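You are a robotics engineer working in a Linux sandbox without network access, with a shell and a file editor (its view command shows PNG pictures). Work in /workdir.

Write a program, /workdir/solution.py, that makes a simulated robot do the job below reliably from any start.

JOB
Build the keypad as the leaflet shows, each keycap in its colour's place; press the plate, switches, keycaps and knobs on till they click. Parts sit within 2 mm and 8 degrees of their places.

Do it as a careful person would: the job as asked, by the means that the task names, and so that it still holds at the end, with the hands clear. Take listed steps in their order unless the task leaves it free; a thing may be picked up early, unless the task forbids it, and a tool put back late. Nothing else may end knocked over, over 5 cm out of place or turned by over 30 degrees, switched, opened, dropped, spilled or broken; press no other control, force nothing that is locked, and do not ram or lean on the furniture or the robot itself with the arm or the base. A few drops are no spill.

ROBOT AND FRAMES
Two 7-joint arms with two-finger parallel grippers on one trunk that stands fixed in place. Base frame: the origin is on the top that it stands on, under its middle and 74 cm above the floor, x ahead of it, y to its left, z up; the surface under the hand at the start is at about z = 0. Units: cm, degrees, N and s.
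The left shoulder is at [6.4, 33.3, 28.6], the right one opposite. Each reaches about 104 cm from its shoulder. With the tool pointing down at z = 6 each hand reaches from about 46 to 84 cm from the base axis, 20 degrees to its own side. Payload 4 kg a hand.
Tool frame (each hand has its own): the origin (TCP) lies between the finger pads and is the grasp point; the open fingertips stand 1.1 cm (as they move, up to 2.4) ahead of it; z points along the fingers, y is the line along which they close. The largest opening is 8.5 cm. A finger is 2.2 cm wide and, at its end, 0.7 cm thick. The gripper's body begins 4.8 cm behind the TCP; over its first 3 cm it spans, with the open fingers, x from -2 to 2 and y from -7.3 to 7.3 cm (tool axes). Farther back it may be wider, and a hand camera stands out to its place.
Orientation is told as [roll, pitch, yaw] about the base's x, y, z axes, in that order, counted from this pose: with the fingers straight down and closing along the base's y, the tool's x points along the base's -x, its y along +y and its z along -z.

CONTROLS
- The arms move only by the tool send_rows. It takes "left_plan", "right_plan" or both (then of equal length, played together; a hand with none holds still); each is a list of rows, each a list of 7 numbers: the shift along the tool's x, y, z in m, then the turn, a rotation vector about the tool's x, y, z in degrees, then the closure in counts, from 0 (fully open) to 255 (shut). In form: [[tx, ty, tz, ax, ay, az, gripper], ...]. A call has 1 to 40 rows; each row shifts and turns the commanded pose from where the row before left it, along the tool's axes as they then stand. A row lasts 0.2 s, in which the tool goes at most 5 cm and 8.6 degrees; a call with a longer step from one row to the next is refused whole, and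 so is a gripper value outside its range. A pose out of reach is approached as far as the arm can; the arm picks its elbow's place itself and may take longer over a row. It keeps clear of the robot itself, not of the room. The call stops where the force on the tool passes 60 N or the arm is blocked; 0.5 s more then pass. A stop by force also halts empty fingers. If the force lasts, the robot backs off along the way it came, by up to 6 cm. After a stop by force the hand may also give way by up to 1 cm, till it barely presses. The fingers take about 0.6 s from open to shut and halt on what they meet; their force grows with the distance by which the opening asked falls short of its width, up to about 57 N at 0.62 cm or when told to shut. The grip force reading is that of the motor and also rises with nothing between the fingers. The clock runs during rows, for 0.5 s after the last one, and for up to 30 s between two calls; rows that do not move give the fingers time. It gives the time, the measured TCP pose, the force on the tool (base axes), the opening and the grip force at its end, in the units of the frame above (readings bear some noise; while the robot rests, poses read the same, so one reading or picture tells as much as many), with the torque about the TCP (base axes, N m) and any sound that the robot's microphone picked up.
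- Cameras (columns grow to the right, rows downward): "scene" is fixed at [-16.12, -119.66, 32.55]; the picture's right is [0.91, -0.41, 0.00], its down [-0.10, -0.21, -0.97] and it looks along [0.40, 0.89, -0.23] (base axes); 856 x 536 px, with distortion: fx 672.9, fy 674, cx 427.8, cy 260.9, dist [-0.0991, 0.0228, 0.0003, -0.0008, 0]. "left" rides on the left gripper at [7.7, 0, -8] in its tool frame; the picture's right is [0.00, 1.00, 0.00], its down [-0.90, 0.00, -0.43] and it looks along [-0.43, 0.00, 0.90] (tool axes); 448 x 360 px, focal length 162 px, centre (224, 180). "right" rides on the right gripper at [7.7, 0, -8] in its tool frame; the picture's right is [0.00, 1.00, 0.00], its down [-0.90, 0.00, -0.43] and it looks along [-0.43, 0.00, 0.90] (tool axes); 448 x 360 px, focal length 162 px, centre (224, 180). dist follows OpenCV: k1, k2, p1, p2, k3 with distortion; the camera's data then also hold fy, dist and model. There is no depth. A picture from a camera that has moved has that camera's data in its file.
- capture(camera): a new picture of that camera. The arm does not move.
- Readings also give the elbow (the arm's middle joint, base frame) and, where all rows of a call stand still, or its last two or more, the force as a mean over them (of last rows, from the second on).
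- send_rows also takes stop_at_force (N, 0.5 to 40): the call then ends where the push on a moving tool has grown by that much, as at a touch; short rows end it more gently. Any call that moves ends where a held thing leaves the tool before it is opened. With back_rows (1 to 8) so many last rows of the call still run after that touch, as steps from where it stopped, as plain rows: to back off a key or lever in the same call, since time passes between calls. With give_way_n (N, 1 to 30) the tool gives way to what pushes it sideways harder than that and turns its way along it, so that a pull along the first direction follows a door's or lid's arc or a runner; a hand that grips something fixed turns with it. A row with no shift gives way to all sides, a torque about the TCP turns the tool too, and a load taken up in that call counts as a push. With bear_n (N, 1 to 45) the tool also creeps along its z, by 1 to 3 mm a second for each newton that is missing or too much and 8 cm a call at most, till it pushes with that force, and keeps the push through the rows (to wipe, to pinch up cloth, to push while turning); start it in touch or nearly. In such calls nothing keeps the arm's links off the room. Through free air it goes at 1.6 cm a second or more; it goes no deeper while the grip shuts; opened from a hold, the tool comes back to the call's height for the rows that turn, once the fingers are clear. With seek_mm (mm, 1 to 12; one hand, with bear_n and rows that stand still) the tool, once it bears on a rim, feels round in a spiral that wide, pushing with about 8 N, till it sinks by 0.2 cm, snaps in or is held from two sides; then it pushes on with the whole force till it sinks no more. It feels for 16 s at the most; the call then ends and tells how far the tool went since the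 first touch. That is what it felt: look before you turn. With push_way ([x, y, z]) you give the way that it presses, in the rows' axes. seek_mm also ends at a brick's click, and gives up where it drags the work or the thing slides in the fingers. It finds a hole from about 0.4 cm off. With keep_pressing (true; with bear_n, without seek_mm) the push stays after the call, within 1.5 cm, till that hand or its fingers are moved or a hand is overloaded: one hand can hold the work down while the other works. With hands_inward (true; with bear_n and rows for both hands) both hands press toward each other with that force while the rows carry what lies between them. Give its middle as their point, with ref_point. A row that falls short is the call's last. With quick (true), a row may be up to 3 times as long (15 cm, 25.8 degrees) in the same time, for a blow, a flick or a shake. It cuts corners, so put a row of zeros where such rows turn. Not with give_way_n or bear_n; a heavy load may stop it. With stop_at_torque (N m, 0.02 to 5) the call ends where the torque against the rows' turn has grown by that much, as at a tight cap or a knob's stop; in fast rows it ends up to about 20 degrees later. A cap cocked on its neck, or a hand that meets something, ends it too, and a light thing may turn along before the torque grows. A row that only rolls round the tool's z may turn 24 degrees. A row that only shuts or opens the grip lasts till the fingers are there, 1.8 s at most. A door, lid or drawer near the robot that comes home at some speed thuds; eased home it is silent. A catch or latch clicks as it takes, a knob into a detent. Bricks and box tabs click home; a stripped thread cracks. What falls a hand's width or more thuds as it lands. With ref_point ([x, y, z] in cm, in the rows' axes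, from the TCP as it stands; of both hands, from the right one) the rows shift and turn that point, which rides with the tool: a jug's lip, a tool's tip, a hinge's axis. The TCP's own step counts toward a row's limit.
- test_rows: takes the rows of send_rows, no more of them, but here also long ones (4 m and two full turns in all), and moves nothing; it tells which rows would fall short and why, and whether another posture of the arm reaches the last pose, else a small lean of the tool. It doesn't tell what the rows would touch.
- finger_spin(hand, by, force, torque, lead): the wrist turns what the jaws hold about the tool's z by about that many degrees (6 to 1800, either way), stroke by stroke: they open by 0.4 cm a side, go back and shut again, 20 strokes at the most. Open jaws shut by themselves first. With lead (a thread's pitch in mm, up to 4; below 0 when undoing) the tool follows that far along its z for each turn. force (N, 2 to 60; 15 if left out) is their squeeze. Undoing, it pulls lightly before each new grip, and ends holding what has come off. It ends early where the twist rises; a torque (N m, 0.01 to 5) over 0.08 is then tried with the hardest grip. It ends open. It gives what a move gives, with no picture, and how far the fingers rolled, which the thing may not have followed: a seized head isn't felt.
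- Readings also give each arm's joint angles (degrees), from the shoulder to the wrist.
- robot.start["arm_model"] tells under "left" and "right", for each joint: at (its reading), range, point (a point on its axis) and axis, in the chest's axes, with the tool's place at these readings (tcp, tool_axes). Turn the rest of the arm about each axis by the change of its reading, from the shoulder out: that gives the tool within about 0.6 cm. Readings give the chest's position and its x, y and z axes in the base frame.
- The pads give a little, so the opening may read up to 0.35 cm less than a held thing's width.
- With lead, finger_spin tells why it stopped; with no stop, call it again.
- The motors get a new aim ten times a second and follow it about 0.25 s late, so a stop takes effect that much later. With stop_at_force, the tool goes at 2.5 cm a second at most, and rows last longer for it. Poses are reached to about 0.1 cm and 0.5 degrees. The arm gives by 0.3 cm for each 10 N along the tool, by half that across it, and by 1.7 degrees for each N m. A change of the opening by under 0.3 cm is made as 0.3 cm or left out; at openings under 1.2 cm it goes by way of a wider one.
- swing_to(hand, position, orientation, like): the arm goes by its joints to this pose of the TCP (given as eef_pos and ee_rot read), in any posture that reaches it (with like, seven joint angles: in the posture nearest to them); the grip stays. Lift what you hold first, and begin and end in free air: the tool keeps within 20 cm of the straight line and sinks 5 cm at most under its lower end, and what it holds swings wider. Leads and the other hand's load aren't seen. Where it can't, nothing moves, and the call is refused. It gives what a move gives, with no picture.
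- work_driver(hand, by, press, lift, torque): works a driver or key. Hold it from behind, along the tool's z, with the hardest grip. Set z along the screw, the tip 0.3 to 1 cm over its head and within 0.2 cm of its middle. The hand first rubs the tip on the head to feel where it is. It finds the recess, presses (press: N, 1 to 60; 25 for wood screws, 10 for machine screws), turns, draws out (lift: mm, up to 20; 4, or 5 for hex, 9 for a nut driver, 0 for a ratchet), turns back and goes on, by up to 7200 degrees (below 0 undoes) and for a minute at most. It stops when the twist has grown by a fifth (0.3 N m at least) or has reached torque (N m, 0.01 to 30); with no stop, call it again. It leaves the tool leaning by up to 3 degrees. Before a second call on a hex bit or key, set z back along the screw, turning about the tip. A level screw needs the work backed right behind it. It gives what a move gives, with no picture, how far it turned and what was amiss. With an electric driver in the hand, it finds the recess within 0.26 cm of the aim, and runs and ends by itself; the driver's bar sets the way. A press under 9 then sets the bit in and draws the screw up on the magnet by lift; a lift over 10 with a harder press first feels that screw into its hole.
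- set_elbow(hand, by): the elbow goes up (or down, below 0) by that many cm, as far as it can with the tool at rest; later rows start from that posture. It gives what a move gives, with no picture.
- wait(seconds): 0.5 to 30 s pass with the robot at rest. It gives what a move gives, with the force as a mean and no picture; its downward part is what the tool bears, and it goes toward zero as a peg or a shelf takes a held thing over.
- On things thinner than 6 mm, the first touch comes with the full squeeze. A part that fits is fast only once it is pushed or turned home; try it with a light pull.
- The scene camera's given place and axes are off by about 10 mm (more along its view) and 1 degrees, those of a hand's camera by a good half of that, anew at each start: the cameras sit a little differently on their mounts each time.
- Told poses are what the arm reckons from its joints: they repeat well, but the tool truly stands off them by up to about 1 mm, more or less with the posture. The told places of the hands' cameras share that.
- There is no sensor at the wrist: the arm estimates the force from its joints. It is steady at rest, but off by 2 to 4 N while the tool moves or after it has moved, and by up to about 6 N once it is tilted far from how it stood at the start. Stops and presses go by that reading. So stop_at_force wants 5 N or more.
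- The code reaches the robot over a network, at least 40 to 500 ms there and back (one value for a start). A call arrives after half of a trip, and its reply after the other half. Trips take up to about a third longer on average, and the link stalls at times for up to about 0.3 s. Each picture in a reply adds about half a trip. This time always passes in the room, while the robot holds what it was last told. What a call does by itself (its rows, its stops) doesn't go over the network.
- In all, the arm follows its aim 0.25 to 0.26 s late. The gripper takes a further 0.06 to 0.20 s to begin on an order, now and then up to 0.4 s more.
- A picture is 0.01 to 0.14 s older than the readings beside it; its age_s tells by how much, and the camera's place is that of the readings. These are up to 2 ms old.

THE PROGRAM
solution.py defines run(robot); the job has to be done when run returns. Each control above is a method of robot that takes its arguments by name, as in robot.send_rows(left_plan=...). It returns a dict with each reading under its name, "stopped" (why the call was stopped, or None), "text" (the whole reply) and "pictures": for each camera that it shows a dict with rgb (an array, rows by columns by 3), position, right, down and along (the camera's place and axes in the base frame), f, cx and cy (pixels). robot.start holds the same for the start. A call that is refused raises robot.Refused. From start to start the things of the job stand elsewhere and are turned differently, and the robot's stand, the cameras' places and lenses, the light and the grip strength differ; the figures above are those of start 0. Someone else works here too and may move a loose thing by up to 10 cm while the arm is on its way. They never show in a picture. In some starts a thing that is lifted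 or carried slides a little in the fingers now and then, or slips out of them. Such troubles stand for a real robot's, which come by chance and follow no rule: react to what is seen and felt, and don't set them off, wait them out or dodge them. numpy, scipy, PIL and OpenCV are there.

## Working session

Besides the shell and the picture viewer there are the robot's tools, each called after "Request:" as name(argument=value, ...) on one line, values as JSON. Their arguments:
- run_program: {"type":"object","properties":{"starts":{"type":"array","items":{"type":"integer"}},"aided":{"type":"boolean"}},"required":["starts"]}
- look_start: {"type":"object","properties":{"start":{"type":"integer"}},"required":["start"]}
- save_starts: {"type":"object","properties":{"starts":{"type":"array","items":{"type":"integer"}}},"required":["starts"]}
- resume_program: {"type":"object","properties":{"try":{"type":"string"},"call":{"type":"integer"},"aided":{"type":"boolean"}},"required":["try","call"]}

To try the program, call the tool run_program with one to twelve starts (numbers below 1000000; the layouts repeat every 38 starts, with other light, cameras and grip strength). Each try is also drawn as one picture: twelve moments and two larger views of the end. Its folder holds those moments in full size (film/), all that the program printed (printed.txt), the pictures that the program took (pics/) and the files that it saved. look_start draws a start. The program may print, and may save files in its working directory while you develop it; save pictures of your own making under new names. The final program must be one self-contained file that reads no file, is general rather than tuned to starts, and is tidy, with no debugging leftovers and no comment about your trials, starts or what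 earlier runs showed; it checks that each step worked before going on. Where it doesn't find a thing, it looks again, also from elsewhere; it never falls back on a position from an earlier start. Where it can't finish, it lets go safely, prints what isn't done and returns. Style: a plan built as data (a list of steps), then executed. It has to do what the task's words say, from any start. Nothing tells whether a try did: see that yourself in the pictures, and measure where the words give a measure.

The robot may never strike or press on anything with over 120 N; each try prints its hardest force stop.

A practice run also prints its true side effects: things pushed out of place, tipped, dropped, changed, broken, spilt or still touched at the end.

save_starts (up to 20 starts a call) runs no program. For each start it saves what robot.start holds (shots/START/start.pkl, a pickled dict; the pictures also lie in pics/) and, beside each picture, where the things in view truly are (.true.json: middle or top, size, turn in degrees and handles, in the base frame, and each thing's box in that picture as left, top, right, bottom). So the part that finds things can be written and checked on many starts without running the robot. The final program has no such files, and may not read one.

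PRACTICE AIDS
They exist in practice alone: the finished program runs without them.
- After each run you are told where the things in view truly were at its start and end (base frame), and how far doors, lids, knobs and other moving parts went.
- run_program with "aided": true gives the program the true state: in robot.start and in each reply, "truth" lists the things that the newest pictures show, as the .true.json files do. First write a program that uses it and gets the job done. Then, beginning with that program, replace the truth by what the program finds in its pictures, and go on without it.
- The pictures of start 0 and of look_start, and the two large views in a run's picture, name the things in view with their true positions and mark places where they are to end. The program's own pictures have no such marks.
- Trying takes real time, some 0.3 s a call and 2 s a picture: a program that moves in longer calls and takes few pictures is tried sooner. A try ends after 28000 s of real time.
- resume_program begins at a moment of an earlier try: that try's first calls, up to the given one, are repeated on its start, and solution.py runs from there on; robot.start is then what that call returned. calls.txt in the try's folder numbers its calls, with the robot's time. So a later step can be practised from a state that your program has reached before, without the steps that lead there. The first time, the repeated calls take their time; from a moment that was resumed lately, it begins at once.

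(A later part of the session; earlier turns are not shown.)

```bash
cd /workdir && cat src/30_edges.py src/40_parts.py
```

```text
# ---------------------------------------------------------------- pictures, and the long flat parts in them

def spread(shift, degrees):
    """The covariance of a pose step."""
    return np.diag(np.r_[np.broadcast_to(shift, 3), np.radians(np.broadcast_to(degrees, 3))] ** 2)


def lever(arm):
    """Maps a pose step about one point to the same step about the point at arm from it."""
    M = np.eye(6)
    M[:3, 3:] = np.cross(np.eye(3), arm).T
    return M


def sample(image, pixels):
    grid = np.asarray(pixels, np.float32)
    flat = grid.reshape(-1, 2)
    width = 512
    padded = np.zeros((-(-len(flat) // width) * width, 2), np.float32)
    padded[:len(flat)] = flat
    values = cv2.remap(image, padded.reshape(-1, width, 2), None, cv2.INTER_LINEAR)
    return values.reshape(len(padded), -1)[:len(flat)].reshape(grid.shape[:-1] + image.shape[2:])


def blurred(image, sigma):
    return cv2.GaussianBlur(image, (0, 0), sigma).reshape(image.shape)


def ramp(values, none, full):
    return np.clip((values - none) / (full - none), 0, 1)


# Hues as directions from grey, in the plane of log(red / green) and log(blue / green); wood lies a short way
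# out between orange and yellow.
HUES = {"red": -3, "orange": -52, "yellow": -83, "green": -141, "blue": 131, "purple": 61}
WOOD = np.float32([0.13, -0.2])
TINTS = ["wood", "white", "black", *HUES]


def tints(rgb, free):
    """How much each pixel looks like each of TINTS, and how light it is, judged against the wood round it."""
    def chroma(logs):
        return logs[..., (0, 2)] - logs[..., 1:2]

    logs = np.log(blurred(rgb, 0.6) + 0.03)
    tone = chroma(logs)
    warm = (free > 0) & (np.abs(tone - (0.15, -0.3)) < (0.2, 0.22)).all(2) & (logs.mean(2) > -1.7)
    usual = np.median(tone[warm], 0) if warm.any() else WOOD
    wood = np.float32((free > 0) & (np.linalg.norm(tone - usual, axis=2) < 0.11) & (logs.mean(2) > -1.9))
    sums = cv2.resize(np.dstack([logs * wood[..., None], wood]), None, fx=0.25, fy=0.25, interpolation=cv2.INTER_AREA)
    sums = cv2.resize(blurred(sums, 3) + 0.02 * blurred(sums, 12) + 1e-4 * sums.mean((0, 1)), wood.shape[::-1])
    logs = logs - sums[..., :3] / (sums[..., 3:] + 1e-12)
    tone, light = chroma(logs) + WOOD, logs.mean(2)
    strength, hue = np.linalg.norm(tone, axis=2), np.degrees(np.arctan2(tone[..., 1], tone[..., 0]))
    foreign = np.linalg.norm(tone - WOOD, axis=2)
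    colours = [ramp(np.abs((hue - middle + 180) % 360 - 180), wide + 4, wide - 4) * ramp(strength, 0.14, 0.3)
               * ramp(foreign, 0.16, 0.34) for middle, wide in zip(HUES.values(), (27, 17, 17, 38, 36, 32))]
    colourful = np.max(colours, 0)
    black = ramp(light, -0.45, -0.95) * (1 - colourful * ramp(strength, 0.4, 0.6))
    white = ramp(logs[..., 2] - logs[..., 0], 0.1, 0.22) * (1 - colourful) * (1 - black)
    return np.dstack([ramp(foreign, 0.22, 0.1) * (1 - black) * (1 - white), white, black,
                      *(colour * (1 - black) for colour in colours)]).astype(np.float32), light


class Shot:
    """A picture of a hand camera."""

    def __init__(self, hand):
        picture = hand.picture()
        self.hand, self.opening = hand, hand.opening
        self.rgb = np.asarray(picture["rgb"], np.float32) / 255
        self.f, self.centre = picture["f"], np.array([picture["cx"], picture["cy"]]) - 0.5
        axes = Rotation.from_matrix(np.c_[picture["right"], picture["down"], picture["along"]]).as_matrix()
        self.told = pose(picture["position"], axes)
        self.tool = hand.pose
        self.free = self.unhidden()
        self.tints, self.light = tints(self.rgb, self.free)

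    @property
    def camera(self):
        return self.told @ self.hand.mount

    def project(self, points):
        local = apply(inverse(self.camera), points)
        return self.f * local[..., :2] / np.maximum(local[..., 2:], 0.5) + self.centre

    def rays(self, pixels):
        local = (np.asarray(pixels, float) - self.centre) / self.f
        return unit(np.concatenate([local, np.ones_like(local[..., :1])], -1) @ self.camera[:3, :3].T)

    def flow(self, points, pivot):
        """How the pixels of points move with a pose step about pivot (n x 2 x 6)."""
        camera = self.camera
        local = apply(inverse(camera), points)
        slope = np.zeros((len(points), 2, 3))
        slope[:, 0, 0] = slope[:, 1, 1] = 1
        slope[:, :, 2] = -local[:, :2] / local[:, 2:]
        shift = (slope * (self.f / local[:, 2, None, None])) @ camera[:3, :3].T
        return np.concatenate([shift, np.cross((points - pivot)[:, None], shift)], 2)

    def unhidden(self):
        """1 where the picture shows the room, 0 at its rim and where it may show the gripper."""
        free = np.zeros(self.rgb.shape[:2], np.uint8)
        free[2:-2, 2:-2] = 1
        tip, inner = tip_reach(self.opening), self.opening / 2
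        pieces = [skin((-1.1, inner, tip - 4), (1.1, inner + 0.75, tip), 9),
                  skin((-1.4, inner, tip - 5), (1.4, inner + 1.9, tip - 3.4), 9),
                  skin((-2, inner, -5.5), (2, inner + 5, tip - 4.6), 9), skin((-2, 0, -6), (2, 7.3, -4.8), 9)]
        for piece in pieces:
            for side in (1, -1):
                pixels = self.project(apply(self.tool, piece * (1, side, 1)))
                cv2.fillConvexPoly(free, cv2.convexHull(np.round(pixels).astype(np.int32)), 0)
        slack = 2 if self.hand.calibrated else 9
        return cv2.erode(free, np.ones((2 * slack + 1,) * 2, np.uint8), borderValue=1).astype(np.float32)

    def sees(self, points):
        ahead = apply(inverse(self.camera), points)[..., 2] > 1
        return ahead & (sample(self.free, self.project(points)) > 0.99)

    def doubt(self, pivot):
        """The covariance, about pivot, that the error of the told pose adds to what this picture tells."""
        arm = lever(pivot - self.camera[:3, 3])
        return arm @ (spread(0.03, 0.06) if self.hand.calibrated else spread(0.6, 0.7)) @ arm.T


@dataclass
class Rim:
    """Points on an outline of a flat part. Walls go down from top to foot; normals point out of the stuff."""
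    points: np.ndarray
    normals: np.ndarray
    top: float
    foot: float
    contrast: tuple             # the mix of red, green and blue that grows along the normals
    wall: str                   # where the wall shows, the edge to use: "top", "foot" or "none"


def oblong(centre, half, corner, spacing, hole=False):
    """Points and normals on the straight sides of a rectangle."""
    points, normals = [], []
    for axis, sign in itertools.product((0, 1), (1, -1)):
        length = half[1 - axis] - corner
        normal, along = np.eye(2)[axis] * sign, np.eye(2)[1 - axis]
        gap = spacing if length > 3 else min(spacing, 0.2)
        for t in np.linspace(-length, length, int(2 * length / gap) + 2):
            points.append(centre + normal * half[axis] + along * t)
            normals.append(-normal if hole else normal)
    return np.array(points), np.array(normals)


def round_hole(centre, radius):
    ring = np.array([(np.cos(a), np.sin(a)) for a in np.radians(np.arange(15, 360, 30))])
    return centre + radius * ring, -ring


def joined(outlines):
    return [np.vstack(part) for part in zip(*outlines)]


# The frame of each long part lies in the middle of its underside, with y along its length.
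KEYS = np.arange(2.5, -3, -1) * 2.1         # along the row, from the leaflet's left to its right
SHAFTS = (8.2, -8.2)
PINS = (10.0, -10.0)
CASE_HEIGHT, BOARD_HEIGHT, PLATE_HEIGHT = 1.2, 0.16, 0.52
DARKER, BRIGHTER = (-0.33, -0.34, -0.33), (0.33, 0.34, 0.33)

RIMS = {
    "circuit board": [
        Rim(*oblong((0, 0), (2.2, 10.7), 0.45, 0.35), BOARD_HEIGHT, 0, (1, -0.7, 0), "foot"),
        Rim(*joined(round_hole((0, y), 0.245) for y in KEYS), BOARD_HEIGHT, 0, DARKER, "top")],
    "plate": [
        Rim(*oblong((0, 0), (2.3, 10.8), 0.55, 0.35), PLATE_HEIGHT, 0, (0.5, 0, -1), "none"),
        Rim(*joined(oblong((0, y), (0.71, 0.71), 0.2, 0.25, True) for y in KEYS), PLATE_HEIGHT, 0, DARKER, "none"),
        Rim(*joined(oblong((0, y), (0.68, 0.68), 0.2, 0.25, True) for y in SHAFTS), PLATE_HEIGHT, 0, DARKER, "none")],
    "case": [
        Rim(*oblong((0, 0), (2.3, 10.8), 0.55, 0.35), CASE_HEIGHT, 0.2, (1, 0, -0.3), "foot"),
        Rim(*oblong((0, 0), (1.5, 8.5), 0.3, 0.35, True), CASE_HEIGHT, 0.3, DARKER, "top")],
}


def rim_edges(shot, T, rims, reach, blind):
    """Looks for the rims within reach (px) of where T puts them.

    Gives their points, their normals in the picture, how far off each edge lies, and how clear it is.
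    """
    steps = np.arange(-reach - 1, reach + 1.01, 0.5)
    eye = apply(inverse(T), shot.camera[:3, 3])
    found = []
    for rim in rims:
        wall = np.einsum("ij,ij->i", eye[:2] - rim.points, rim.normals) / max(eye[2] - rim.top, 0.1)
        local = np.c_[rim.points, np.where((wall > 0) & (rim.wall == "foot"), rim.foot, rim.top)]
        points, out = apply(T, local), np.c_[rim.normals, np.zeros(len(local))] @ T[:3, :3].T
        pixels = shot.project(points)
        along = unit(shot.project(points + 0.01 * np.cross(T[:3, 2], out)) - pixels + 1e-9)
        normal = shot.project(points + 0.01 * out) - pixels + 1e-9
        normal = unit(normal - along * np.einsum("ij,ij->i", normal, along)[:, None])
        use = shot.sees(points) & ((wall < 0.03) | (rim.wall != "none")) & ~blind(points)
        lines = pixels[use, None] + steps[:, None] * normal[use, None]
        if not use.any():
            continue
        channel = shot.rgb @ np.float32(rim.contrast)
        profile = sum(sample(channel, lines + k * along[use, None]) for k in (-0.6, 0, 0.6)) / 3
        slope = profile[:, 2:] - profile[:, :-2]
        best = 1 + np.argmax((slope * np.exp(-0.5 * (steps[1:-1] / reach) ** 2))[:, 1:-1], 1)
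        left, peak, right = (slope[np.arange(len(best)), best + k] for k in (-1, 0, 1))
        offset = steps[1 + best] + 0.25 * np.clip((right - left) / np.maximum(2 * peak - left - right, 1e-6), -2, 2)
        found.append((points[use], normal[use], offset, np.clip((peak - 0.012) / 0.05, 0, 1)))
    return [np.concatenate(part) for part in zip(*found)]


@dataclass
class Sighting:
    """What one picture tells of a part: its pose, the information on it, and the share that matched."""
    shot: Shot
    pose: np.ndarray
    information: np.ndarray
    match: float

    def weight(self):
        """The information, less what the error of the told camera pose takes away."""
        H = self.information
        return H @ np.linalg.inv(np.eye(6) + self.shot.doubt(self.pose[:3, 3]) @ H)


def sight_rims(shot, name, guess, doubt, blind=lambda points: np.zeros(len(points), bool)):
    """Fits a long part to one picture, from a guess with that covariance."""
    prior = np.linalg.inv(doubt + shot.doubt(guess[:3, 3]))
    depth = np.linalg.norm(guess[:3, 3] - shot.camera[:3, 3])
    reach = max(2.5, 2.0 * np.sqrt(np.linalg.inv(prior)[0, 0]) * shot.f / depth)
    T, H, pull, match = guess, np.zeros((6, 6)), np.zeros(6), 0.0
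    for reach in np.maximum(2.0, reach * 0.65 ** np.arange(8)):
        edges = rim_edges(shot, T, RIMS[name], round(2 * reach) / 2, blind)
        if not edges or len(edges[0]) < 20:
            return Sighting(shot, guess, np.zeros((6, 6)), 0.0)
        points, normal, offset, clear = edges
        J = np.einsum("ni,nij->nj", normal, shot.flow(points, T[:3, 3]))
        step = np.zeros(6)
        for width in np.linspace(reach, reach / 3, 5):
            weight = clear / (1 + ((offset - J @ step) / width) ** 2) ** 2 / (0.2 * reach) ** 2
            H = J.T @ (J * weight[:, None])
            step = np.linalg.solve(H + prior, J.T @ (weight * offset) + prior @ difference(guess, T))
        pull = J.T @ (weight * (offset - J @ step))
        match = np.mean((np.abs(offset - J @ step) < 0.7) & (clear > 0.2))
        T = nudged(T, step)
    return Sighting(shot, nudged(T, np.linalg.solve(H + prior / 100, pull)), H, match)


def find_rims(shot, name, guess, doubt):
    """As sight_rims; from a rough guess it tries several places along the part, since its holes repeat."""
    rough = (doubt + shot.doubt(guess[:3, 3]))[1, 1] > 0.3 ** 2
    return max((sight_rims(shot, name, guess @ pose(Y * along), doubt) for along in (
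        (0, -0.6, 0.6, -1.2, 1.2) if rough else (0,))), key=lambda sighting: sighting.match)


def fuse(sightings, guess, doubt):
    """The pose that agrees best with sightings and with a guess of that covariance."""
    H, pull = np.linalg.inv(doubt), np.zeros(6)
    for s in sightings:
        H, pull = H + s.weight(), pull + s.weight() @ difference(s.pose, guess)
    return nudged(guess, np.linalg.solve(H, pull))


def calibrate(hand, shots, poses, doubts):
    """Finds how a camera sits on its hand, and with it the poses of the long parts, from several sides."""
    names = list(poses)
    guesses, poses = dict(poses), dict(poses)
    for _ in range(3):
        H = np.zeros((6 + 6 * len(names),) * 2)
        pull = np.zeros(len(H))
        H[:6, :6] = np.linalg.inv(spread((0.6, 0.6, 1.2), 0.8))
        pull[:6] = H[:6, :6] @ difference(np.eye(4), hand.mount)
        sightings = [(k, find_rims(shot, name, poses[name], spread(0.1, 0.3) if hand.calibrated else doubts[name]))
                     for shot in shots for k, name in enumerate(names)]
        sightings = [(k, s) for k, s in sightings if s.match > 0.55]
        hand.calibrated = True
        for k, name in enumerate(names):
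            own = slice(6 + 6 * k, 12 + 6 * k)
            H[own, own] = np.linalg.inv(doubts[name])
            pull[own] = H[own, own] @ difference(guesses[name], poses[name])
        rows = []
        for k, s in sightings:
            J = np.zeros((6, len(H)))
            J[:, 6 + 6 * k:12 + 6 * k] = np.eye(6)
            J[:, :6] = -lever(s.pose[:3, 3] - s.shot.camera[:3, 3]) @ np.kron(np.eye(2), s.shot.told[:3, :3])
            rows.append((J, s.weight(), difference(s.pose, poses[names[k]])))
        trust = np.ones(len(rows))
        for _ in range(6):
            step = np.linalg.solve(H + sum(t * J.T @ W @ J for t, (J, W, _) in zip(trust, rows)),
                                   pull + sum(t * J.T @ W @ r for t, (J, W, r) in zip(trust, rows)))
            misfit = np.array([(r - J @ step) @ W @ (r - J @ step) for J, W, r in rows])
            trust = 1 / (1 + misfit / 20)
        hand.mount = nudged(hand.mount, step[:6])
        for k, name in enumerate(names):
            poses[name] = nudged(poses[name], step[6 + 6 * k:12 + 6 * k])
    return poses, [s for (_, s), t in zip(sightings, trust) if t > 0.3]


# ---------------------------------------------------------------- the small parts, and their poses in pictures

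class Kind:
    """The shape of a small part: a stack of bands round its z axis, about the middle of its height.

    blocks lists (half width, bottom, top) of solids that enclose it. profile lists (half width, height, paint of
    the band that ends there) from the bottom up.
    """

    long = False

    def __init__(self, name, sides, blocks, profile):
        self.name, self.sides, self.blocks = name, sides, blocks
        halves, heights = np.array([ring[:2] for ring in profile]).T
        self.half, self.low, self.high = halves.max(), heights.min(), heights.max()
        angles = 2 * np.pi * (np.arange(sides + 1) - 0.5) / sides
        ring = np.c_[np.cos(angles), np.sin(angles)] / np.cos(np.pi / sides) ** (1 if sides == 4 else 0.5)
        rings = np.array([np.c_[ring * half, np.full(sides + 1, z)] for half, z in zip(halves, heights)])
        self.quads = np.stack([rings[:-1, :-1], rings[:-1, 1:], rings[1:, 1:], rings[1:, :-1]], 2).reshape(-1, 4, 3)
        self.normals = unit(np.cross(self.quads[:, 2] - self.quads[:, 0], self.quads[:, 3] - self.quads[:, 1]))
        self.points = rings.reshape(-1, 3)
        band, side = np.divmod(np.arange(len(self.quads)), sides)
        flat = np.abs(self.normals[:, 2]) > 0.999
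        _, first, facet = np.unique(band * sides + np.where(flat, 0, side), return_index=True, return_inverse=True)
        self.facet = facet + 1          # each flat piece has one colour; 0 is the background
        self.paints = np.array([""] + [profile[b + 1][2] for b in band[first]])
        self.palette = np.unique(self.paints[1:])
        self.facet_normals = np.vstack([np.zeros(3), self.normals[first]])

    def solids(self, T, slack=0.0):
        return [Box(T, (-half - slack, -half - slack, low - slack), (half + slack, half + slack, high + slack),
                    slack if self.sides == 4 else half + slack) for half, low, high in self.blocks]

    def symmetric(self, T, like):
        """The pose nearest to like in which the part looks as it does in T."""
        R = T[:3, :3].T @ like[:3, :3]
        roll = np.degrees(np.arctan2(R[1, 0] - R[0, 1], R[0, 0] + R[1, 1]))
        return T @ pose(R=turn(Z, 90 * round(roll / 90) if self.sides == 4 else roll))

    def drawn(self, T, lens, size, fine):
        """The facet at each point of a square picture, fine times finer than its pixels. T is in the camera."""
        eye = apply(inverse(T), np.zeros(3))
        shown = np.flatnonzero(np.einsum("ij,ij->i", eye - self.quads[:, 0], self.normals) > 0)
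        z = self.quads[shown][:, (0, 2), 2]
        shown = shown[np.argsort(-np.maximum(np.maximum(z.min(1) - eye[2], eye[2] - z.max(1)), 0), kind="stable")]
        local = apply(T, self.quads[shown])
        pixels = np.round(16 * (fine * (lens * local[..., :2] / local[..., 2:] + size / 2) - 0.5)).astype(np.int32)
        image = np.zeros((size * fine,) * 2, np.uint8)
        for quad, facet in zip(pixels, self.facet[shown].tolist()):
            cv2.fillConvexPoly(image, quad, facet, shift=4)
        return image


SWITCH = Kind("switch", 4, [(0.78, -0.45, 0.2), (0.62, -0.6, 0.57), (0.2, -0.925, 0.925)], [
    (0, -0.92, ""), (0.14, -0.8, "black"), (0.14, -0.56, "black"), (0.6, -0.56, "black"),
    (0.67, -0.4, "black"), (0.67, -0.095, "black"), (0.78, -0.095, "white"), (0.78, -0.015, "white"),
    (0.73, -0.015, "white"), (0.54, 0.565, "white"), (0.3, 0.565, "white"), (0.13, 0.565, "red"),
    (0.13, 0.925, "red"), (0, 0.925, "red")])
KEYCAP = Kind("keycap", 4, [(0.9, -0.55, 0.2), (0.8, 0.2, 0.55)], [
    (0, -0.42, ""), (0.22, -0.42, "socket"), (0.37, -0.55, "socket"), (0.88, -0.55, "own"),
    (0.85, 0.08, "own"), (0.74, 0.53, "own"), (0, 0.53, "own")])
KNOB = Kind("knob", 16, [(1.0, -0.85, 0.85)], [
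    (0, -0.8, ""), (0.3, -0.8, "black"), (0.42, -0.85, "socket"), (0.98, -0.85, "metal"), (0.98, -0.58, "metal"),
    (1.03, -0.56, "knurl"), (1.03, 0.55, "knurl"), (0.98, 0.57, "knurl"), (0.98, 0.75, "metal"),
    (0.9, 0.83, "metal"), (0, 0.83, "metal")])


SUITS = {
    "black": {"black": 1, "white": 0.3}, "white": {"white": 1, "black": 0.3, "red": 0.3},
    "red": {"red": 1, "white": 0.3, "black": 0.3}, "own": {"own": 1, "white": 0.45, "black": 0.45},
    "socket": {"own": 1, "white": 0.7, "black": 1, "wood": 0.3},
    "metal": {"white": 1, "wood": 0.45, "black": 0.2}, "knurl": {"white": 0.85, "wood": 0.45, "black": 0.6}}


def slopes(image):
    """The gradient of a picture (rows x columns x channels x 2)."""
    return np.stack([cv2.Sobel(image, -1, *way, scale=0.125).reshape(image.shape) for way in ((1, 0), (0, 1))], -1)


def directions(slope, grain):
    """The direction of the edge at each pixel, as a vector of twice its angle; near 1 long at a clear edge."""
    x, y = slope[..., 0], slope[..., 1]
    return np.stack([(x * x - y * y).sum(-1), (2 * x * y).sum(-1)], -1) / ((x * x + y * y).sum(-1) + grain)[..., None]


class Patch:
    """The piece of a picture round a point, as a camera would see it that is aimed at that point."""

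    SCALE = 14.0        # pixels a cm

    def __init__(self, shot, point, size):
        self.shot, self.size = shot, size
        eye = shot.camera[:3, 3]
        along = unit(point - eye)
        right = unit(np.cross(shot.camera[:3, 1], along))
        self.camera = pose(eye, np.c_[right, np.cross(along, right), along])
        self.depth = np.linalg.norm(point - eye)
        self.lens = self.SCALE * self.depth
        ticks = (np.arange(size) + 0.5 - size / 2) / self.SCALE
        self.local = np.stack([*np.meshgrid(ticks, ticks), np.full((size, size), self.depth)], -1)
        pixels = shot.project(apply(self.camera, self.local))
        self.rgb, self.free = sample(shot.rgb, pixels), np.float32(sample(shot.free, pixels) > 0.99)
        self.pixels, self.grain = pixels, (0.012 + 0.02 * np.median(self.rgb)) ** 2

    def project(self, points):
        local = apply(inverse(self.camera), points)
        return self.lens * local[..., :2] / local[..., 2:] + (self.size - 1) / 2

    def evidence(self, kind, colour):
        """For each of the kind's paints, from -1 to 1: how well each pixel suits it."""
        suits = [[SUITS[paint].get("own" if tint == colour else tint, 0.0) for paint in kind.palette] for tint in TINTS]
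        return (2 * sample(self.shot.tints, self.pixels) @ np.float32(suits) - 1) * self.free[..., None]

    def matches(self, kind, colour, attitudes):
        """How well the part suits the patch in each attitude, at every second pixel (rows x columns x attitudes)."""
        size, centre = 36, self.camera[:3, :3].T
        labels = np.array([kind.drawn(pose(Z * self.depth, centre @ R), self.lens, size, 1) for R in attitudes])
        paints = np.float32(kind.paints[:, None] == kind.palette)
        stripes = (kind.paints == "knurl") * (np.arange(len(paints)) % 2)
        looks = np.float32(np.c_[0.35 * kind.facet_normals, 0.5 * stripes, paints])[labels]
        outlines = directions(slopes(looks.reshape(-1, size, looks.shape[-1])), 0.03).reshape(*labels.shape, 2)
        stamps = np.concatenate([0.5 * paints[labels], outlines], 3).transpose(0, 3, 1, 2)
        seen = directions(slopes(self.rgb), self.grain) * self.free[..., None]
        layers = np.dstack([self.evidence(kind, colour), blurred(seen.astype(np.float32), 1.0)])
        windows = np.lib.stride_tricks.sliding_window_view(layers, (size, size), (0, 1))[::2, ::2]
        return windows.reshape(*windows.shape[:2], -1) @ stamps.reshape(len(stamps), -1).T / self.SCALE ** 2

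    def explain(self, kind, colour, T, room):
        """Draws a part over the background round it, with the colours that suit the picture best.

        Gives that drawing's slopes, what it leaves unexplained, the weight of each pixel, the points that
        the pixels show, and the areas (cm2) in which it explains the picture's edges and its tints.
        """
        n, fine = self.size, 3
        local = inverse(self.camera) @ T
        labels = kind.drawn(local, self.lens, n, fine)
        cells = labels.reshape(n, fine, n, fine).transpose(0, 2, 1, 3).reshape(n * n, -1)
        count = len(kind.paints)
        cover = np.bincount((np.arange(n * n)[:, None] * count + cells).ravel(), minlength=n * n * count)
        cover = cover.reshape(n, n, count)
        facets = 1 + np.flatnonzero(cover.sum((0, 1))[1:])
        cover = blurred(np.float32(cover[..., facets]) / fine ** 2, 0.85)
        inside = cover.sum(2, keepdims=True)
        middle = labels[1::fine, 1::fine]
        first = np.searchsorted(kind.facet, np.maximum(middle, 1))
        normals, anchors = kind.normals[first] @ local[:3, :3].T, apply(local, kind.quads[first, 0])
        far = np.clip((normals * anchors).sum(2) / np.minimum((normals * self.local).sum(2), -1e-3),
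                      *(local[2, 3] + np.array([-1.2, 1.2])) / self.depth)
        far = (blurred(far * (middle > 0), 0.8) + 1e-3 * local[2, 3] / self.depth) / (
            blurred(1.0 * (middle > 0), 0.8) + 1e-3)
        points = apply(self.camera, self.local * far[..., None])
        weight = self.free * (inside[..., 0] > 0.02)
        weight[weight > 0] = ~room.hides(self.camera[:3, 3], points[weight > 0], 0.3)
        outside = (self.free[..., None] * np.exp(-inside / 0.03)).astype(np.float32)
        ground = (blurred(self.rgb * outside, 1.6) + 1e-3 * blurred(self.rgb * outside, 5) + 1e-9) / (
            blurred(outside, 1.6) + 1e-3 * blurred(outside, 5) + 2e-9)
        A = cover[weight > 0]
        same = np.float32(kind.paints[facets][:, None] == kind.paints[facets])
        ridge = 0.3 * (np.eye(len(facets)) - same / same.sum(1)) + 1e-4 * np.eye(len(facets))
        colours = np.linalg.solve(A.T @ A + ridge, A.T @ (self.rgb - (1 - inside) * ground)[weight > 0])
        colours = np.clip(colours, 0, 1.05).astype(np.float32)
        misfit = self.rgb - (1 - inside) * ground - cover @ colours
        drawn = slopes(cover @ colours) - slopes(inside) * ground[..., None]
        seen = slopes(self.rgb)
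        edges = np.log((self.grain + (seen ** 2).sum((2, 3))) / (self.grain + ((seen - drawn) ** 2).sum((2, 3))))
        paint = (cover @ np.float32(kind.paints[facets][:, None] == kind.palette) * self.evidence(kind, colour)).sum(2)
        return drawn, misfit, weight, points, np.tensordot([edges, paint], weight) / self.SCALE ** 2


@dataclass
class Fit:
    """The pose of a small part, and how well it explains the pictures."""
    pose: np.ndarray
    gains: np.ndarray           # for each picture: of edges, and of tints

    @property
    def score(self):
        return self.gains.mean(0).sum()

    @property
    def convincing(self):
        return self.score > 2.2 and self.gains[:, 0].mean() > 1.2


def refine(kind, colour, shots, guess, doubt, room, start=None):
    """Fits a small part to several pictures, each of which may be off by the error of its told pose."""
    T = guess if start is None else start
    patches = [Patch(shot, T[:3, 3], 48) for shot in shots]
    offsets, gains = np.zeros((len(shots), 2)), np.zeros((len(shots), 2))
    prior = np.linalg.inv(doubt)
    for _ in range(12):
        H = np.diag(np.r_[np.zeros(6), np.full(offsets.size, 1 / 0.04 ** 2)])
        H[:6, :6] = prior
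        pull = np.r_[prior @ difference(guess, T), -offsets.ravel() / 0.04 ** 2]
        for k, patch in enumerate(patches):
            across = patch.camera[:3, :2]
            drawn, misfit, weight, points, gains[k] = patch.explain(kind, colour, shifted(T, across @ offsets[k]), room)
            use = weight > 0
            if use.sum() < 30:
                continue
            push = -patch.SCALE * drawn[use] @ across.T
            J = np.zeros((use.sum(), 3, len(H)))
            J[..., :3], J[..., 3:6] = push, np.cross((points[use] - T[:3, 3])[:, None], push)
            J[..., 6 + 2 * k:8 + 2 * k] = push @ across
            error = (misfit[use] ** 2).mean(1)
            noise = 2 * np.median(error) + 0.01 ** 2
            trust = np.repeat(1 / (noise + error / 3) / 12, 3)
            J = J.reshape(-1, len(H))
            H, pull = H + J.T @ (J * trust[:, None]), pull + J.T @ (trust * misfit[use].ravel())
        step = np.linalg.solve(H, pull)
        step *= min(1.4, 0.15 / (np.linalg.norm(step[:6]) + 1e-9))
        T, offsets = nudged(T, step[:6]), offsets + step[6:].reshape(-1, 2)
        if np.linalg.norm(step[:6]) < 0.006:
            break
    return Fit(T, gains)


def attitudes(kind):
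    """The ways in which a part may lie, about 15 degrees apart."""
    def tipped(tilts, rolls, yaws):
        return [turn(Z, yaw) @ turn(X, tilt) @ turn(Z, roll) for tilt in tilts for roll in rolls for yaw in yaws]

    square = kind.sides == 4
    return np.array(tipped((0, 180), (0,), range(0, 90 if square else 1, 10))
                    + tipped((15, 30, 45, 60, 75, 92, 110, 125, 140), (0,), range(0, 360, 12))
                    + tipped((25, 45) if square else (), (22, 45, 68), range(0, 360, 24)))


def search(kind, colour, shots, near, room, tries=6):
    """The poses that suit the pictures best, for a part that lies within 1 cm of a point."""
    ways = attitudes(kind)
    places = near + np.stack(np.meshgrid(*[np.arange(-0.9, 0.95, 0.15)] * 3), -1).reshape(-1, 3)
    places = places[room.distance(places) > 0.3] if room.distance(places).max() > 0.3 else places
    total = 0
    for shot in shots:
        patch = Patch(shot, near, 72)
        matches = patch.matches(kind, colour, ways)
        column, row = np.clip(np.round((patch.project(places) - 17.5) / 2).astype(int), 0, len(matches) - 1).T
        total = total + matches[row, column]
    starts = []
    for k in np.argsort(-total.max(0)):
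        T = pose(places[total[:, k].argmax()], ways[k])
        if all(apart(kind.symmetric(T, other), other)[1] > 22 for other in starts):
            starts.append(T)
        if len(starts) == tries:
            break
    fits = [refine(kind, colour, shots, T, spread(0.5, 20), room) for T in starts]
    return sorted(fits, key=lambda fit: -fit.score)


def socket_end(T, shots):
    """1 where the pictures show a knob's socket in its underside as T has it, -1 where in its top, else 0."""
    ring = np.array([(np.cos(a), np.sin(a), 0) for a in np.radians(np.arange(0, 360, 20))])
    votes = 0.0
    for shot in shots:
        slant = unit(shot.camera[:3, 3] - T[:3, 3]) @ T[:3, 2]
        face = apply(T, np.array([0.1, 0.22, 0.34, 0.58, 0.68])[:, None, None] * ring + Z * np.sign(slant) * KNOB.high)
        if abs(slant) > 0.45 and shot.sees(face).all():
            light = np.log(sample(shot.rgb, shot.project(face)).mean(2) + 0.05)
            votes += slant * (1 if np.sqrt(np.mean((light[:3] - light[3:].mean(0)) ** 2)) < 0.17 else -1)
    return int(np.sign(votes))
```

```bash
cd /workdir && cat src/50_bench.py
```

```text
# ---------------------------------------------------------------- what lies on the bench

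# The kit's frame lies on the bench under the middle of the case, with x toward the leaflet and y along the case.
BOARD = ((-5.7, -32, 0), (13.3, 32, 1))
FIXTURES = ([((8, y - 0.5, 1), (11.2, y + 0.5, 2.2)) for y in (-18.9, -6.3, 6.3, 18.9)]
            + [((x - 0.5, 15.8, 1), (x + 0.5, 28.4, 1.45)) for x in (-2.8, 2.8)]
            + [((a * x, b * y, 1), (a * 3, b * 11.5, 1.7))
               for a in (1, -1) for b in (1, -1) for x, y in ((2.4, 9.2), (0.9, 10.9))])
LEAFLET_WIDTH, LEAFLET_SLOPE, LEAFLET_LEAN = 42.0, 32.0, 33.0
CLUTTER = 9.0           # nothing else near the kit is taller
CELL = 0.25


class Slab:
    """The shape of a long part, as boxes. level is the height of its underside as the kit is laid out."""

    long = True

    def __init__(self, name, level, blocks):
        self.name, self.level, self.blocks = name, level, blocks
        self.points = np.vstack([skin(low, high, 0.8) for low, high in blocks])

    def solids(self, T, slack=0.0):
        return [Box(T, np.subtract(low, slack), np.add(high, slack)) for low, high in self.blocks]


CASE = Slab("case", 1.0, [((-2.3, -10.8, 0), (2.3, 10.8, CASE_HEIGHT))] + [
    ((-0.2, y - 0.2, 0), (0.2, y + 0.2, 1.8)) for y in PINS])
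CIRCUIT_BOARD = Slab("circuit board", 2.2, [((-2.3, -10.7, 0), (2.3, 10.7, BOARD_HEIGHT))] + [
    ((-half, y - half, 0), (half, y + half, top)) for y in SHAFTS for half, top in ((0.65, 0.85), (0.36, 2.6))])
PLATE = Slab("plate", 2.2, [((-2.3, -10.8, 0), (2.3, 10.8, PLATE_HEIGHT))])


def level_grid(frame, low, high, height):
    """Points on a level plane, a CELL apart (x by y by 3)."""
    x, y = np.meshgrid(*(np.arange(a, b, CELL) for a, b in zip(low, high)), indexing="ij")
    return apply(frame, np.stack([x, y, np.full_like(x, height)], -1))


def disc(radius):
    ticks = np.arange(-int(radius / CELL), int(radius / CELL) + 1) * CELL
    return np.hypot(*np.meshgrid(ticks, ticks)) <= radius


def mean_in(image, shape):
    return cv2.filter2D(np.float32(image), -1, np.float32(shape) / shape.sum(), borderType=cv2.BORDER_CONSTANT)


def spot_long_part(name, shot, height):
    """A rough pose of a long part that a picture from above shows, or None."""
    points = level_grid(np.eye(4), shot.camera[:2, 3] - 36, shot.camera[:2, 3] + 36, height + 0.5)
    wood, white, black, *hues = np.moveaxis(shot.tints, 2, 0)
    looks = {"circuit board": hues[list(HUES).index("green")], "plate": white * ramp(shot.light, -0.35, -0.1),
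             "case": (white + black) * ramp(shot.light, 0.0, -0.3)}[name]
    seen = shot.sees(points)
    image = np.float32(seen * sample(np.float32(looks), shot.project(points)))
    offsets = np.stack(np.meshgrid(*[np.arange(-52, 53) * CELL] * 2, indexing="ij"), -1)
    best, found = 0.3, None
    for yaw in range(-90, 90, 3):
        across, along = np.moveaxis(np.abs(offsets @ turn(Z, yaw)[:2, :2]), 2, 0)
        beyond = np.maximum(across - 2.25, along - 10.75)
        inside, around = (beyond < 0) & ((beyond > -1) | (name == "circuit board")), (beyond > 0) & (beyond < 1)
        score = cv2.filter2D(image, -1, np.float32(inside / inside.sum() - around / around.sum()))
        if score.max() > best:
            place = points[np.unravel_index(score.argmax(), score.shape)]
            best, found = score.max(), pose(np.r_[place[:2], height], turn(Z, yaw))
    return found


def outline_mask(shot, solids, slack=2):
    """1 where a picture shows these solids."""
    mask = np.zeros(shot.free.shape, np.uint8)
    for solid in solids:
        ahead = apply(inverse(shot.camera), solid.corners)
        pairs = [(a, b) for a in ahead for b in ahead if a[2] >= 1 > b[2]]
        ahead = np.array([a for a in ahead if a[2] >= 1] + [a + (b - a) * (a[2] - 1) / (a[2] - b[2]) for a, b in pairs])
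        if len(ahead):
            pixels = shot.project(apply(shot.camera, ahead))
            cv2.fillConvexPoly(mask, cv2.convexHull(np.round(pixels).astype(np.int32)), 1)
    return cv2.dilate(mask, np.ones((2 * slack + 1,) * 2, np.uint8))


class Carving:
    """What the pictures show at each point over the bench: wood through it, or something of which tint."""

    LEVELS = np.array([0.4, 0.9, 1.4, 1.9, 2.4, 2.9, 3.5, 4.5, 6.0, 7.5])
    LOW, HIGH = np.array([-19.0, -47.0]), np.array([24.0, 47.0])

    def __init__(self, kit, shots, solids, board, leaflet):
        """solids are the kit's grey things, board is the green one."""
        self.kit = kit
        self.points = np.array([level_grid(kit, self.LOW, self.HIGH, level) for level in self.LEVELS])
        self.sums = np.zeros(self.points.shape[:3] + (len(TINTS),), np.float32)
        base = Room([Box(kit, *BOARD)])
        for shot in shots:
            image = shot.tints * (shot.free * (1 - outline_mask(shot, leaflet)))[..., None]
            grey, green = 1 - outline_mask(shot, solids), 1 - outline_mask(shot, board)
            for tint in ("white", "black", "yellow"):
                image[..., TINTS.index(tint)] *= grey * green
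            image[..., TINTS.index("green")] *= green
            for level, points, sums in zip(self.LEVELS, self.points, self.sums):
                depth = apply(inverse(shot.camera), points)[..., 2]
                weight = (depth > 3) * np.minimum(1, (22 / np.linalg.norm(points - shot.camera[:3, 3], axis=2)) ** 2)
                if level < BOARD[1][2]:
                    weight *= ~base.hides(shot.camera[:3, 3], points.reshape(-1, 3), 0).reshape(weight.shape)
                sums += sample(image, shot.project(points)) * np.float32(weight)[..., None]
        self.wood, self.stuff = self.sums[..., 0], self.sums[..., 1:].sum(3)
        self.full = (self.stuff + 0.1 > 2 * self.wood) & (self.wood < 1.0)
        beside = Room([Box(kit, BOARD[0], (*BOARD[1][:2], 9)), *leaflet]).distance(self.points[1]) > 0.3
        core = ndimage.binary_opening(self.full[1] & beside, disc(1.6))
        self.bulky = ndimage.binary_dilation(core, disc(0.75)) & self.full[:2].any(0) & beside

    def lumps(self):
        """The small things: the middle of each, and how much of it has each tint."""
        share = self.sums[:7, ..., 1:] / (self.stuff + 2 * self.wood + 0.25)[:7, ..., None]
        inside = np.array([mean_in(layer, disc(0.55)) for layer in share])
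        around = np.array([mean_in(layer.sum(2), disc(2.0) & ~np.pad(disc(1.5), 2)) for layer in share])
        firm = ndimage.uniform_filter1d(inside.sum(3) - 0.7 * around, 2, 0, mode="constant")
        firm[:, ndimage.binary_dilation(self.bulky, disc(0.5))] = 0
        found = []
        while firm.max() > 0.45:
            index = np.unravel_index(firm.argmax(), firm.shape)
            place = self.points[index] - 0.25 * Z
            found.append((place, dict(zip(TINTS[1:], inside[index] / inside[index].sum()))))
            firm[:, np.linalg.norm(self.points[0, ..., :2] - place[:2], axis=2) < 1.6] = 0
        return found

    def leaflet_foot(self):
        """The frame in the middle of the leaflet's lower edge, or None."""
        share = self.stuff[2] / (self.stuff[2] + 2 * self.wood[2] + 0.1)
        x, y = np.meshgrid(np.arange(-12, 13) * CELL, np.abs(np.arange(-90, 91)) * CELL - LEAFLET_WIDTH / 2,
                           indexing="ij")
        front, ends = np.sign(x) * (np.abs(x) < 1.1) * (y < 0), -np.sign(y) * (np.abs(y) < 1.6) * (x > 0)
        score = sum(cv2.filter2D(share, -1, np.float32(k / np.abs(k).sum())) for k in (front, ends))
        score[apply(inverse(self.kit), self.points[2])[..., 0] < BOARD[1][0]] = 0
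        place = self.points[2][np.unravel_index(score.argmax(), score.shape)]
        return pose(place * (1, 1, 0), self.kit[:3, :3]) if score.max() > 0.4 else None

    def clutter(self):
        """Whatever else stands round the kit, or may stand where no picture shows the bench."""
        full = np.logical_and.accumulate(np.r_[[self.bulky], self.full[1:]], 0)
        tops = np.r_[0, self.LEVELS[1:], CLUTTER][full.sum(0)]
        return Heap(self.kit @ pose(np.r_[self.LOW, 0]), ndimage.grey_opening(tops, footprint=disc(0.5)))


class Heap:
    """An obstacle that is given by its height over each CELL."""

    def __init__(self, frame, tops):
        self.pose, self.tops = frame, tops
        free = tops[..., None] <= np.arange(0, CLUTTER + 2, 2 * CELL)
        steps = np.array([CELL, CELL, 2 * CELL])
        self.field = np.float32(ndimage.distance_transform_edt(free, steps) - CELL / 2
                                - ndimage.distance_transform_edt(~free, steps))
        self.steps, self.corners = steps, apply(frame, corners((0, 0, 0), np.r_[np.array(tops.shape) * CELL, CLUTTER]))

    def distance(self, points):
        local = (points - self.pose[:3, 3]) @ self.pose[:3, :3]
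        index = np.clip(np.round(local / self.steps).astype(int), 0, np.array(self.field.shape) - 1)
        return np.maximum(self.field[tuple(index.T)], local[:, 2] - CLUTTER)

    def entry(self, eye, rays):
        lengths = np.arange(2, 24, 1.0)
        inside = (self.distance((eye + lengths[:, None, None] * rays).reshape(-1, 3)) < -0.3).reshape(len(lengths), -1)
        return np.where(inside.any(0), lengths[inside.argmax(0)], np.inf)


def leaflet_solids(foot, slack=0.0):
    half = LEAFLET_WIDTH / 2 + slack
    return [Box(foot @ pose(R=turn(Y, LEAFLET_LEAN)), (-slack, -half, 0), (10, half, LEAFLET_SLOPE + slack)),
            Box(foot, (-slack, -half, 0), (20, half, 0.3))]


def read_colours(shots, foot):
    """The keycaps' colours from left to right, as the leaflet's rows of six patches show them, or None."""
    sheet = foot @ pose(R=turn(Y, LEAFLET_LEAN - 90))
    points = level_grid(sheet, (0, -LEAFLET_WIDTH / 2), (LEAFLET_SLOPE, LEAFLET_WIDTH / 2), 0)
    votes = {}
    for shot in shots:
        image = sample(shot.tints, shot.project(points)) * shot.sees(points)[..., None]
        patches = []
        for hue in HUES:
            _, _, stats, middles = cv2.connectedComponentsWithStats(np.uint8(image[..., TINTS.index(hue)] > 0.5))
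            patches.append(middles[1:][(stats[1:, 4] >= 5) & (stats[1:, 4] < 80)] * CELL)
        for seed in patches[0] if all(len(middles) for middles in patches) else ():
            row = np.array([middles[np.linalg.norm(middles - seed, axis=1).argmin()] for middles in patches])
            order = np.argsort(-row[:, 0])
            steps = np.diff(row[order], axis=0)
            if np.abs(steps - steps.mean(0)).max() < 0.3 * abs(steps.mean(0)[0]):
                colours = tuple(np.array(list(HUES))[order].tolist())
                votes[colours] = votes.get(colours, 0) + 1
    best = max(votes, key=votes.get, default=None)
    return best if best and votes[best] >= max(2, 0.7 * sum(votes.values())) else None


@dataclass(eq=False)
class Part:
    """A part of the keypad, or with no kind a lump that wasn't recognised."""
    kind: object
    colour: str
    pose: np.ndarray
    failures: list = field(default_factory=list)        # the tool's poses in grasps that came to nothing
    presses: int = 0                                    # how often it was pressed in its seat without a click

    @property
    def place(self):
        return self.pose[:3, 3]

    @property
    def long(self):
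        return bool(self.kind) and self.kind.long

    @property
    def tilt(self):
        return angle(self.pose[:3, 2], Z)

    def solids(self, slack=0.0):
        if self.kind:
            return self.kind.solids(self.pose, slack)
        return [Box(self.pose, (-0.9, -0.9, -1), (0.9, 0.9, 0.6), 0.9)]


def alike(a, b):
    return (a.kind, a.colour) == (b.kind, b.colour)


def best_shots(shots, point, room, count):
    """The nearest pictures that show a point and what is round it, from different sides."""
    round_it = point + np.vstack([np.eye(3), -np.eye(3)[:2]]) * 0.8
    ways = {shot: shot.camera[:3, 3] - point for shot in shots
            if shot.sees(round_it).all() and not room.hides(shot.camera[:3, 3], round_it[2:3], 0.3).any()}
    chosen = []
    while ways and len(chosen) < count:
        shot = min(ways, key=lambda s: np.linalg.norm(ways[s]) * (1 + sum(
            np.exp(-(angle(ways[s], other.camera[:3, 3] - point) / 20) ** 2) for other in chosen)))
        chosen.append(shot)
        del ways[shot]
    return chosen


def main_hue(shots, place):
    """The hue of which the pictures show the most round a place, or None if they show little of any."""
    points = place + skin((-0.5, -0.5, 0), (0.5, 0.5, 0.3), 0.25)
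    shares = np.mean([sample(shot.tints, shot.project(points)).mean(0)[-len(HUES):] for shot in shots], 0)
    return list(HUES)[shares.argmax()] if shares.max() > 0.2 else None


def recognise(options, place, shots, room, tries, likely=None):
    """The part that the pictures show at a place, of the kinds and colours that it may have, or None."""
    fits = [(search(kind, colour, shots, place, room, tries)[0], kind, colour) for kind, colour in options if shots]
    parts = [(fit.score + 0.3 * (kind is likely), Part(kind, colour, fit.pose))
             for fit, kind, colour in fits if fit.convincing]
    return max(parts, key=lambda rated: rated[0])[1] if parts else None


def around(frame, low, high, top, far=150):
    """Four boxes round a rectangle."""
    return [Box(frame, (*a, 0), (*b, top)) for a, b in (
        ((-far, -far), (low[0], far)), ((high[0], -far), (far, far)),
        ((-far, -far), (far, low[1])), ((-far, high[1]), (far, far)))]


class Bench:
    """What is known of the things on the bench."""

    LYING = 3.0         # no small part that lies about is taller

    def __init__(self, shoulders):
        self.top = Box(np.eye(4), (-100, -150, -10), (100, 150, 0))
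        self.shoulders = shoulders
        self.others = [Box(np.eye(4), (x, -150, 0), (100, 150, top)) for x, top in ((-100, 21), (45, 60))]
        self.kit = self.keypad = None   # keypad is the pose of the case
        self.astray = False             # whether the keypad has been missed there
        self.board, self.fixtures, self.leaflet = [], [], []
        self.loose = []                 # the parts that lie about
        self.fitted = []                # the parts of the keypad, with their poses in its frame

    def stand(self, more=0.0):
        """The robot's fixed parts, taken so much wider."""
        return [*(rod(shoulder * (1, 1, 0), shoulder + 3 * Z, Hand.LINK + more) for shoulder in self.shoulders),
                Box(np.eye(4), (-13, -6.5 - more, 0), (7.5 + more, 6.5 + more, 13 + more)),
                rod(12 * Z, 80 * Z - 16 * X, 2.5 + more)]

    def lay_out(self, poses):
        """Takes the poses of the long parts. What stands round the kit stays unknown."""
        self.keypad = poses[CASE.name]
        self.kit = pose(self.keypad[:3, 3] * (1, 1, 0), turn(Z, heading(self.keypad[:3, 0])))
        self.fitted = [Part(CASE, None, np.eye(4))]
        self.loose = [Part(kind, None, poses[kind.name]) for kind in (CIRCUIT_BOARD, PLATE)]
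        self.board, self.fixtures = [Box(self.kit, *BOARD)], [Box(self.kit, *box) for box in FIXTURES]
        self.leaflet = [solid for y in (-7, 7) for solid in leaflet_solids(self.kit @ pose((BOARD[1][0], y, 0)), 0.5)]
        self.others = [Box(self.kit, (Carving.HIGH[0], -150, 0), (100, 150, 60)), *around(self.kit, *BOARD, CLUTTER)]

    def carve(self, shots, hidden):
        parts = self.built() + [part for part in self.loose if part.long]
        grey = [solid for part in parts if part.kind in (CASE, PLATE) for solid in part.solids()]
        green = [solid for part in parts if part.kind is CIRCUIT_BOARD for solid in part.solids()]
        small = [solid for part in parts if not part.long for solid in part.solids()]
        return Carving(self.kit, shots, self.fixtures + grey, green, hidden + small)

    def map_out(self, shots):
        """Finds the leaflet and what else stands round the kit. Gives the frame at the leaflet's foot, or None."""
        foot = self.carve(shots, []).leaflet_foot()
        if foot is not None:
            self.leaflet = leaflet_solids(foot, 0.3)
            self.others = [self.others[0], self.carve(shots, self.leaflet).clutter(),
                           *around(self.kit, Carving.LOW, Carving.HIGH, CLUTTER)]
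        return foot

    def take_stock(self, shots):
        """Adds the small parts that the pictures show and that aren't known yet."""
        room, known = self.blinds(), Room(self.stand() + self.leaflet)
        self.loose = [part for part in self.loose if part.kind or not best_shots(shots, part.place, room, 1)]
        for place, shares in self.carve(shots, self.leaflet).lumps():
            if known.gap(place) < 1.0 or room.gap(place) < -0.2 or self.nearest(place) < 1.2:
                continue
            colour = max(HUES, key=shares.get)
            options = [(KEYCAP, colour)] if shares[colour] > 0.3 else []
            if shares[colour] < 0.6 or colour == "red":
                options += [(SWITCH, None), (KNOB, None)]
            part = recognise(options, place - 0.2 * Z, best_shots(shots, place, room, 4), room, 3)
            if part and self.nearest(part.place) > 1.4 and room.gap(apply(part.pose, part.kind.points)) < 0.45:
                self.loose.append(part)
            elif self.nearest(place) > 2.2:
                self.loose.append(Part(None, colour if shares[colour] > 0.3 else None, pose(place)))

    def nearest(self, place):
        """How far the nearest known small part lies from a place."""
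        return min((np.linalg.norm((part.place - place)[:2]) for part in self.loose if not part.long),
                   default=np.inf)

    def topmost(self):
        """The last long part of the keypad."""
        return [part for part in self.fitted if part.long][-1]

    def built(self):
        return [Part(part.kind, part.colour, self.keypad @ part.pose) for part in self.fitted]

    def ground(self, sunk=0.0):
        return [Box(shifted(box.pose, -sunk * Z), -box.half, box.half) for box in [self.top] + self.board]

    def things(self, without=None, slack=0.0):
        """All that rises from the bench and the kit's board."""
        return (self.stand(Hand.BERTH + 1.5 * slack) + self.others + self.fixtures + self.leaflet
                + [solid for part in self.built() for solid in part.solids()]
                + [solid for part in self.loose if part is not without for solid in part.solids(slack)])

    def blinds(self, without=None):
        """What is known to hide a part."""
        parts = [part for part in self.built() + self.loose if part.kind and part is not without]
        return Room(self.ground() + self.stand() + self.fixtures + self.leaflet
                    + [solid for part in parts for solid in part.solids()])

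    def blankets(self):
        """Covers over all that may lie about and over the keypad, for the hands to travel above."""
        covers = [Box(np.eye(4), (-100, -150, 0), (100, 150, self.LYING))]
        if self.fitted:
            top = max(part.place[2] + part.kind.points[:, 2].max() for part in self.fitted)
            covers.append(Box(self.keypad, (-2.4, -10.9, 0), (2.4, 10.9, top)))
        return covers

    def settled(self, kind, T):
        """A pose found in pictures, set right on the bench or the kit's board where it lies on one of them."""
        if angle(T[:3, 2], Z) < 7 and min(abs(T[2, 3] + kind.low - level) for level in (0, BOARD[1][2])) < 0.3:
            T = pose(T[:3, 3], turn(Z, heading(T[:3, 0])))
        gaps = apply(T, kind.points)[:, 2].min() - np.array([0, BOARD[1][2]])
        gap = gaps[np.abs(gaps).argmin()]
        return shifted(T, -gap * Z) if abs(gap) < 0.3 else T

    def spots(self, without):
        """The freest places on the kit's board, for laying a part down."""
        places = level_grid(self.kit, np.add(BOARD[0][:2], 2.5), np.subtract(BOARD[1][:2], 2.5), BOARD[1][2])
        places = places[::2, ::2].reshape(-1, 3)
        others = Room(self.things(without))
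        free = np.minimum(others.distance(places + 0.4 * Z, 4.0), others.distance(places + 5 * Z, 8.0) / 2)
        spots = []
        while free.max() > 2.0 and len(spots) < 14:
            spots.append(places[free.argmax()])
            free[np.linalg.norm(places - spots[-1], axis=1) < 4] = 0
        return spots
```

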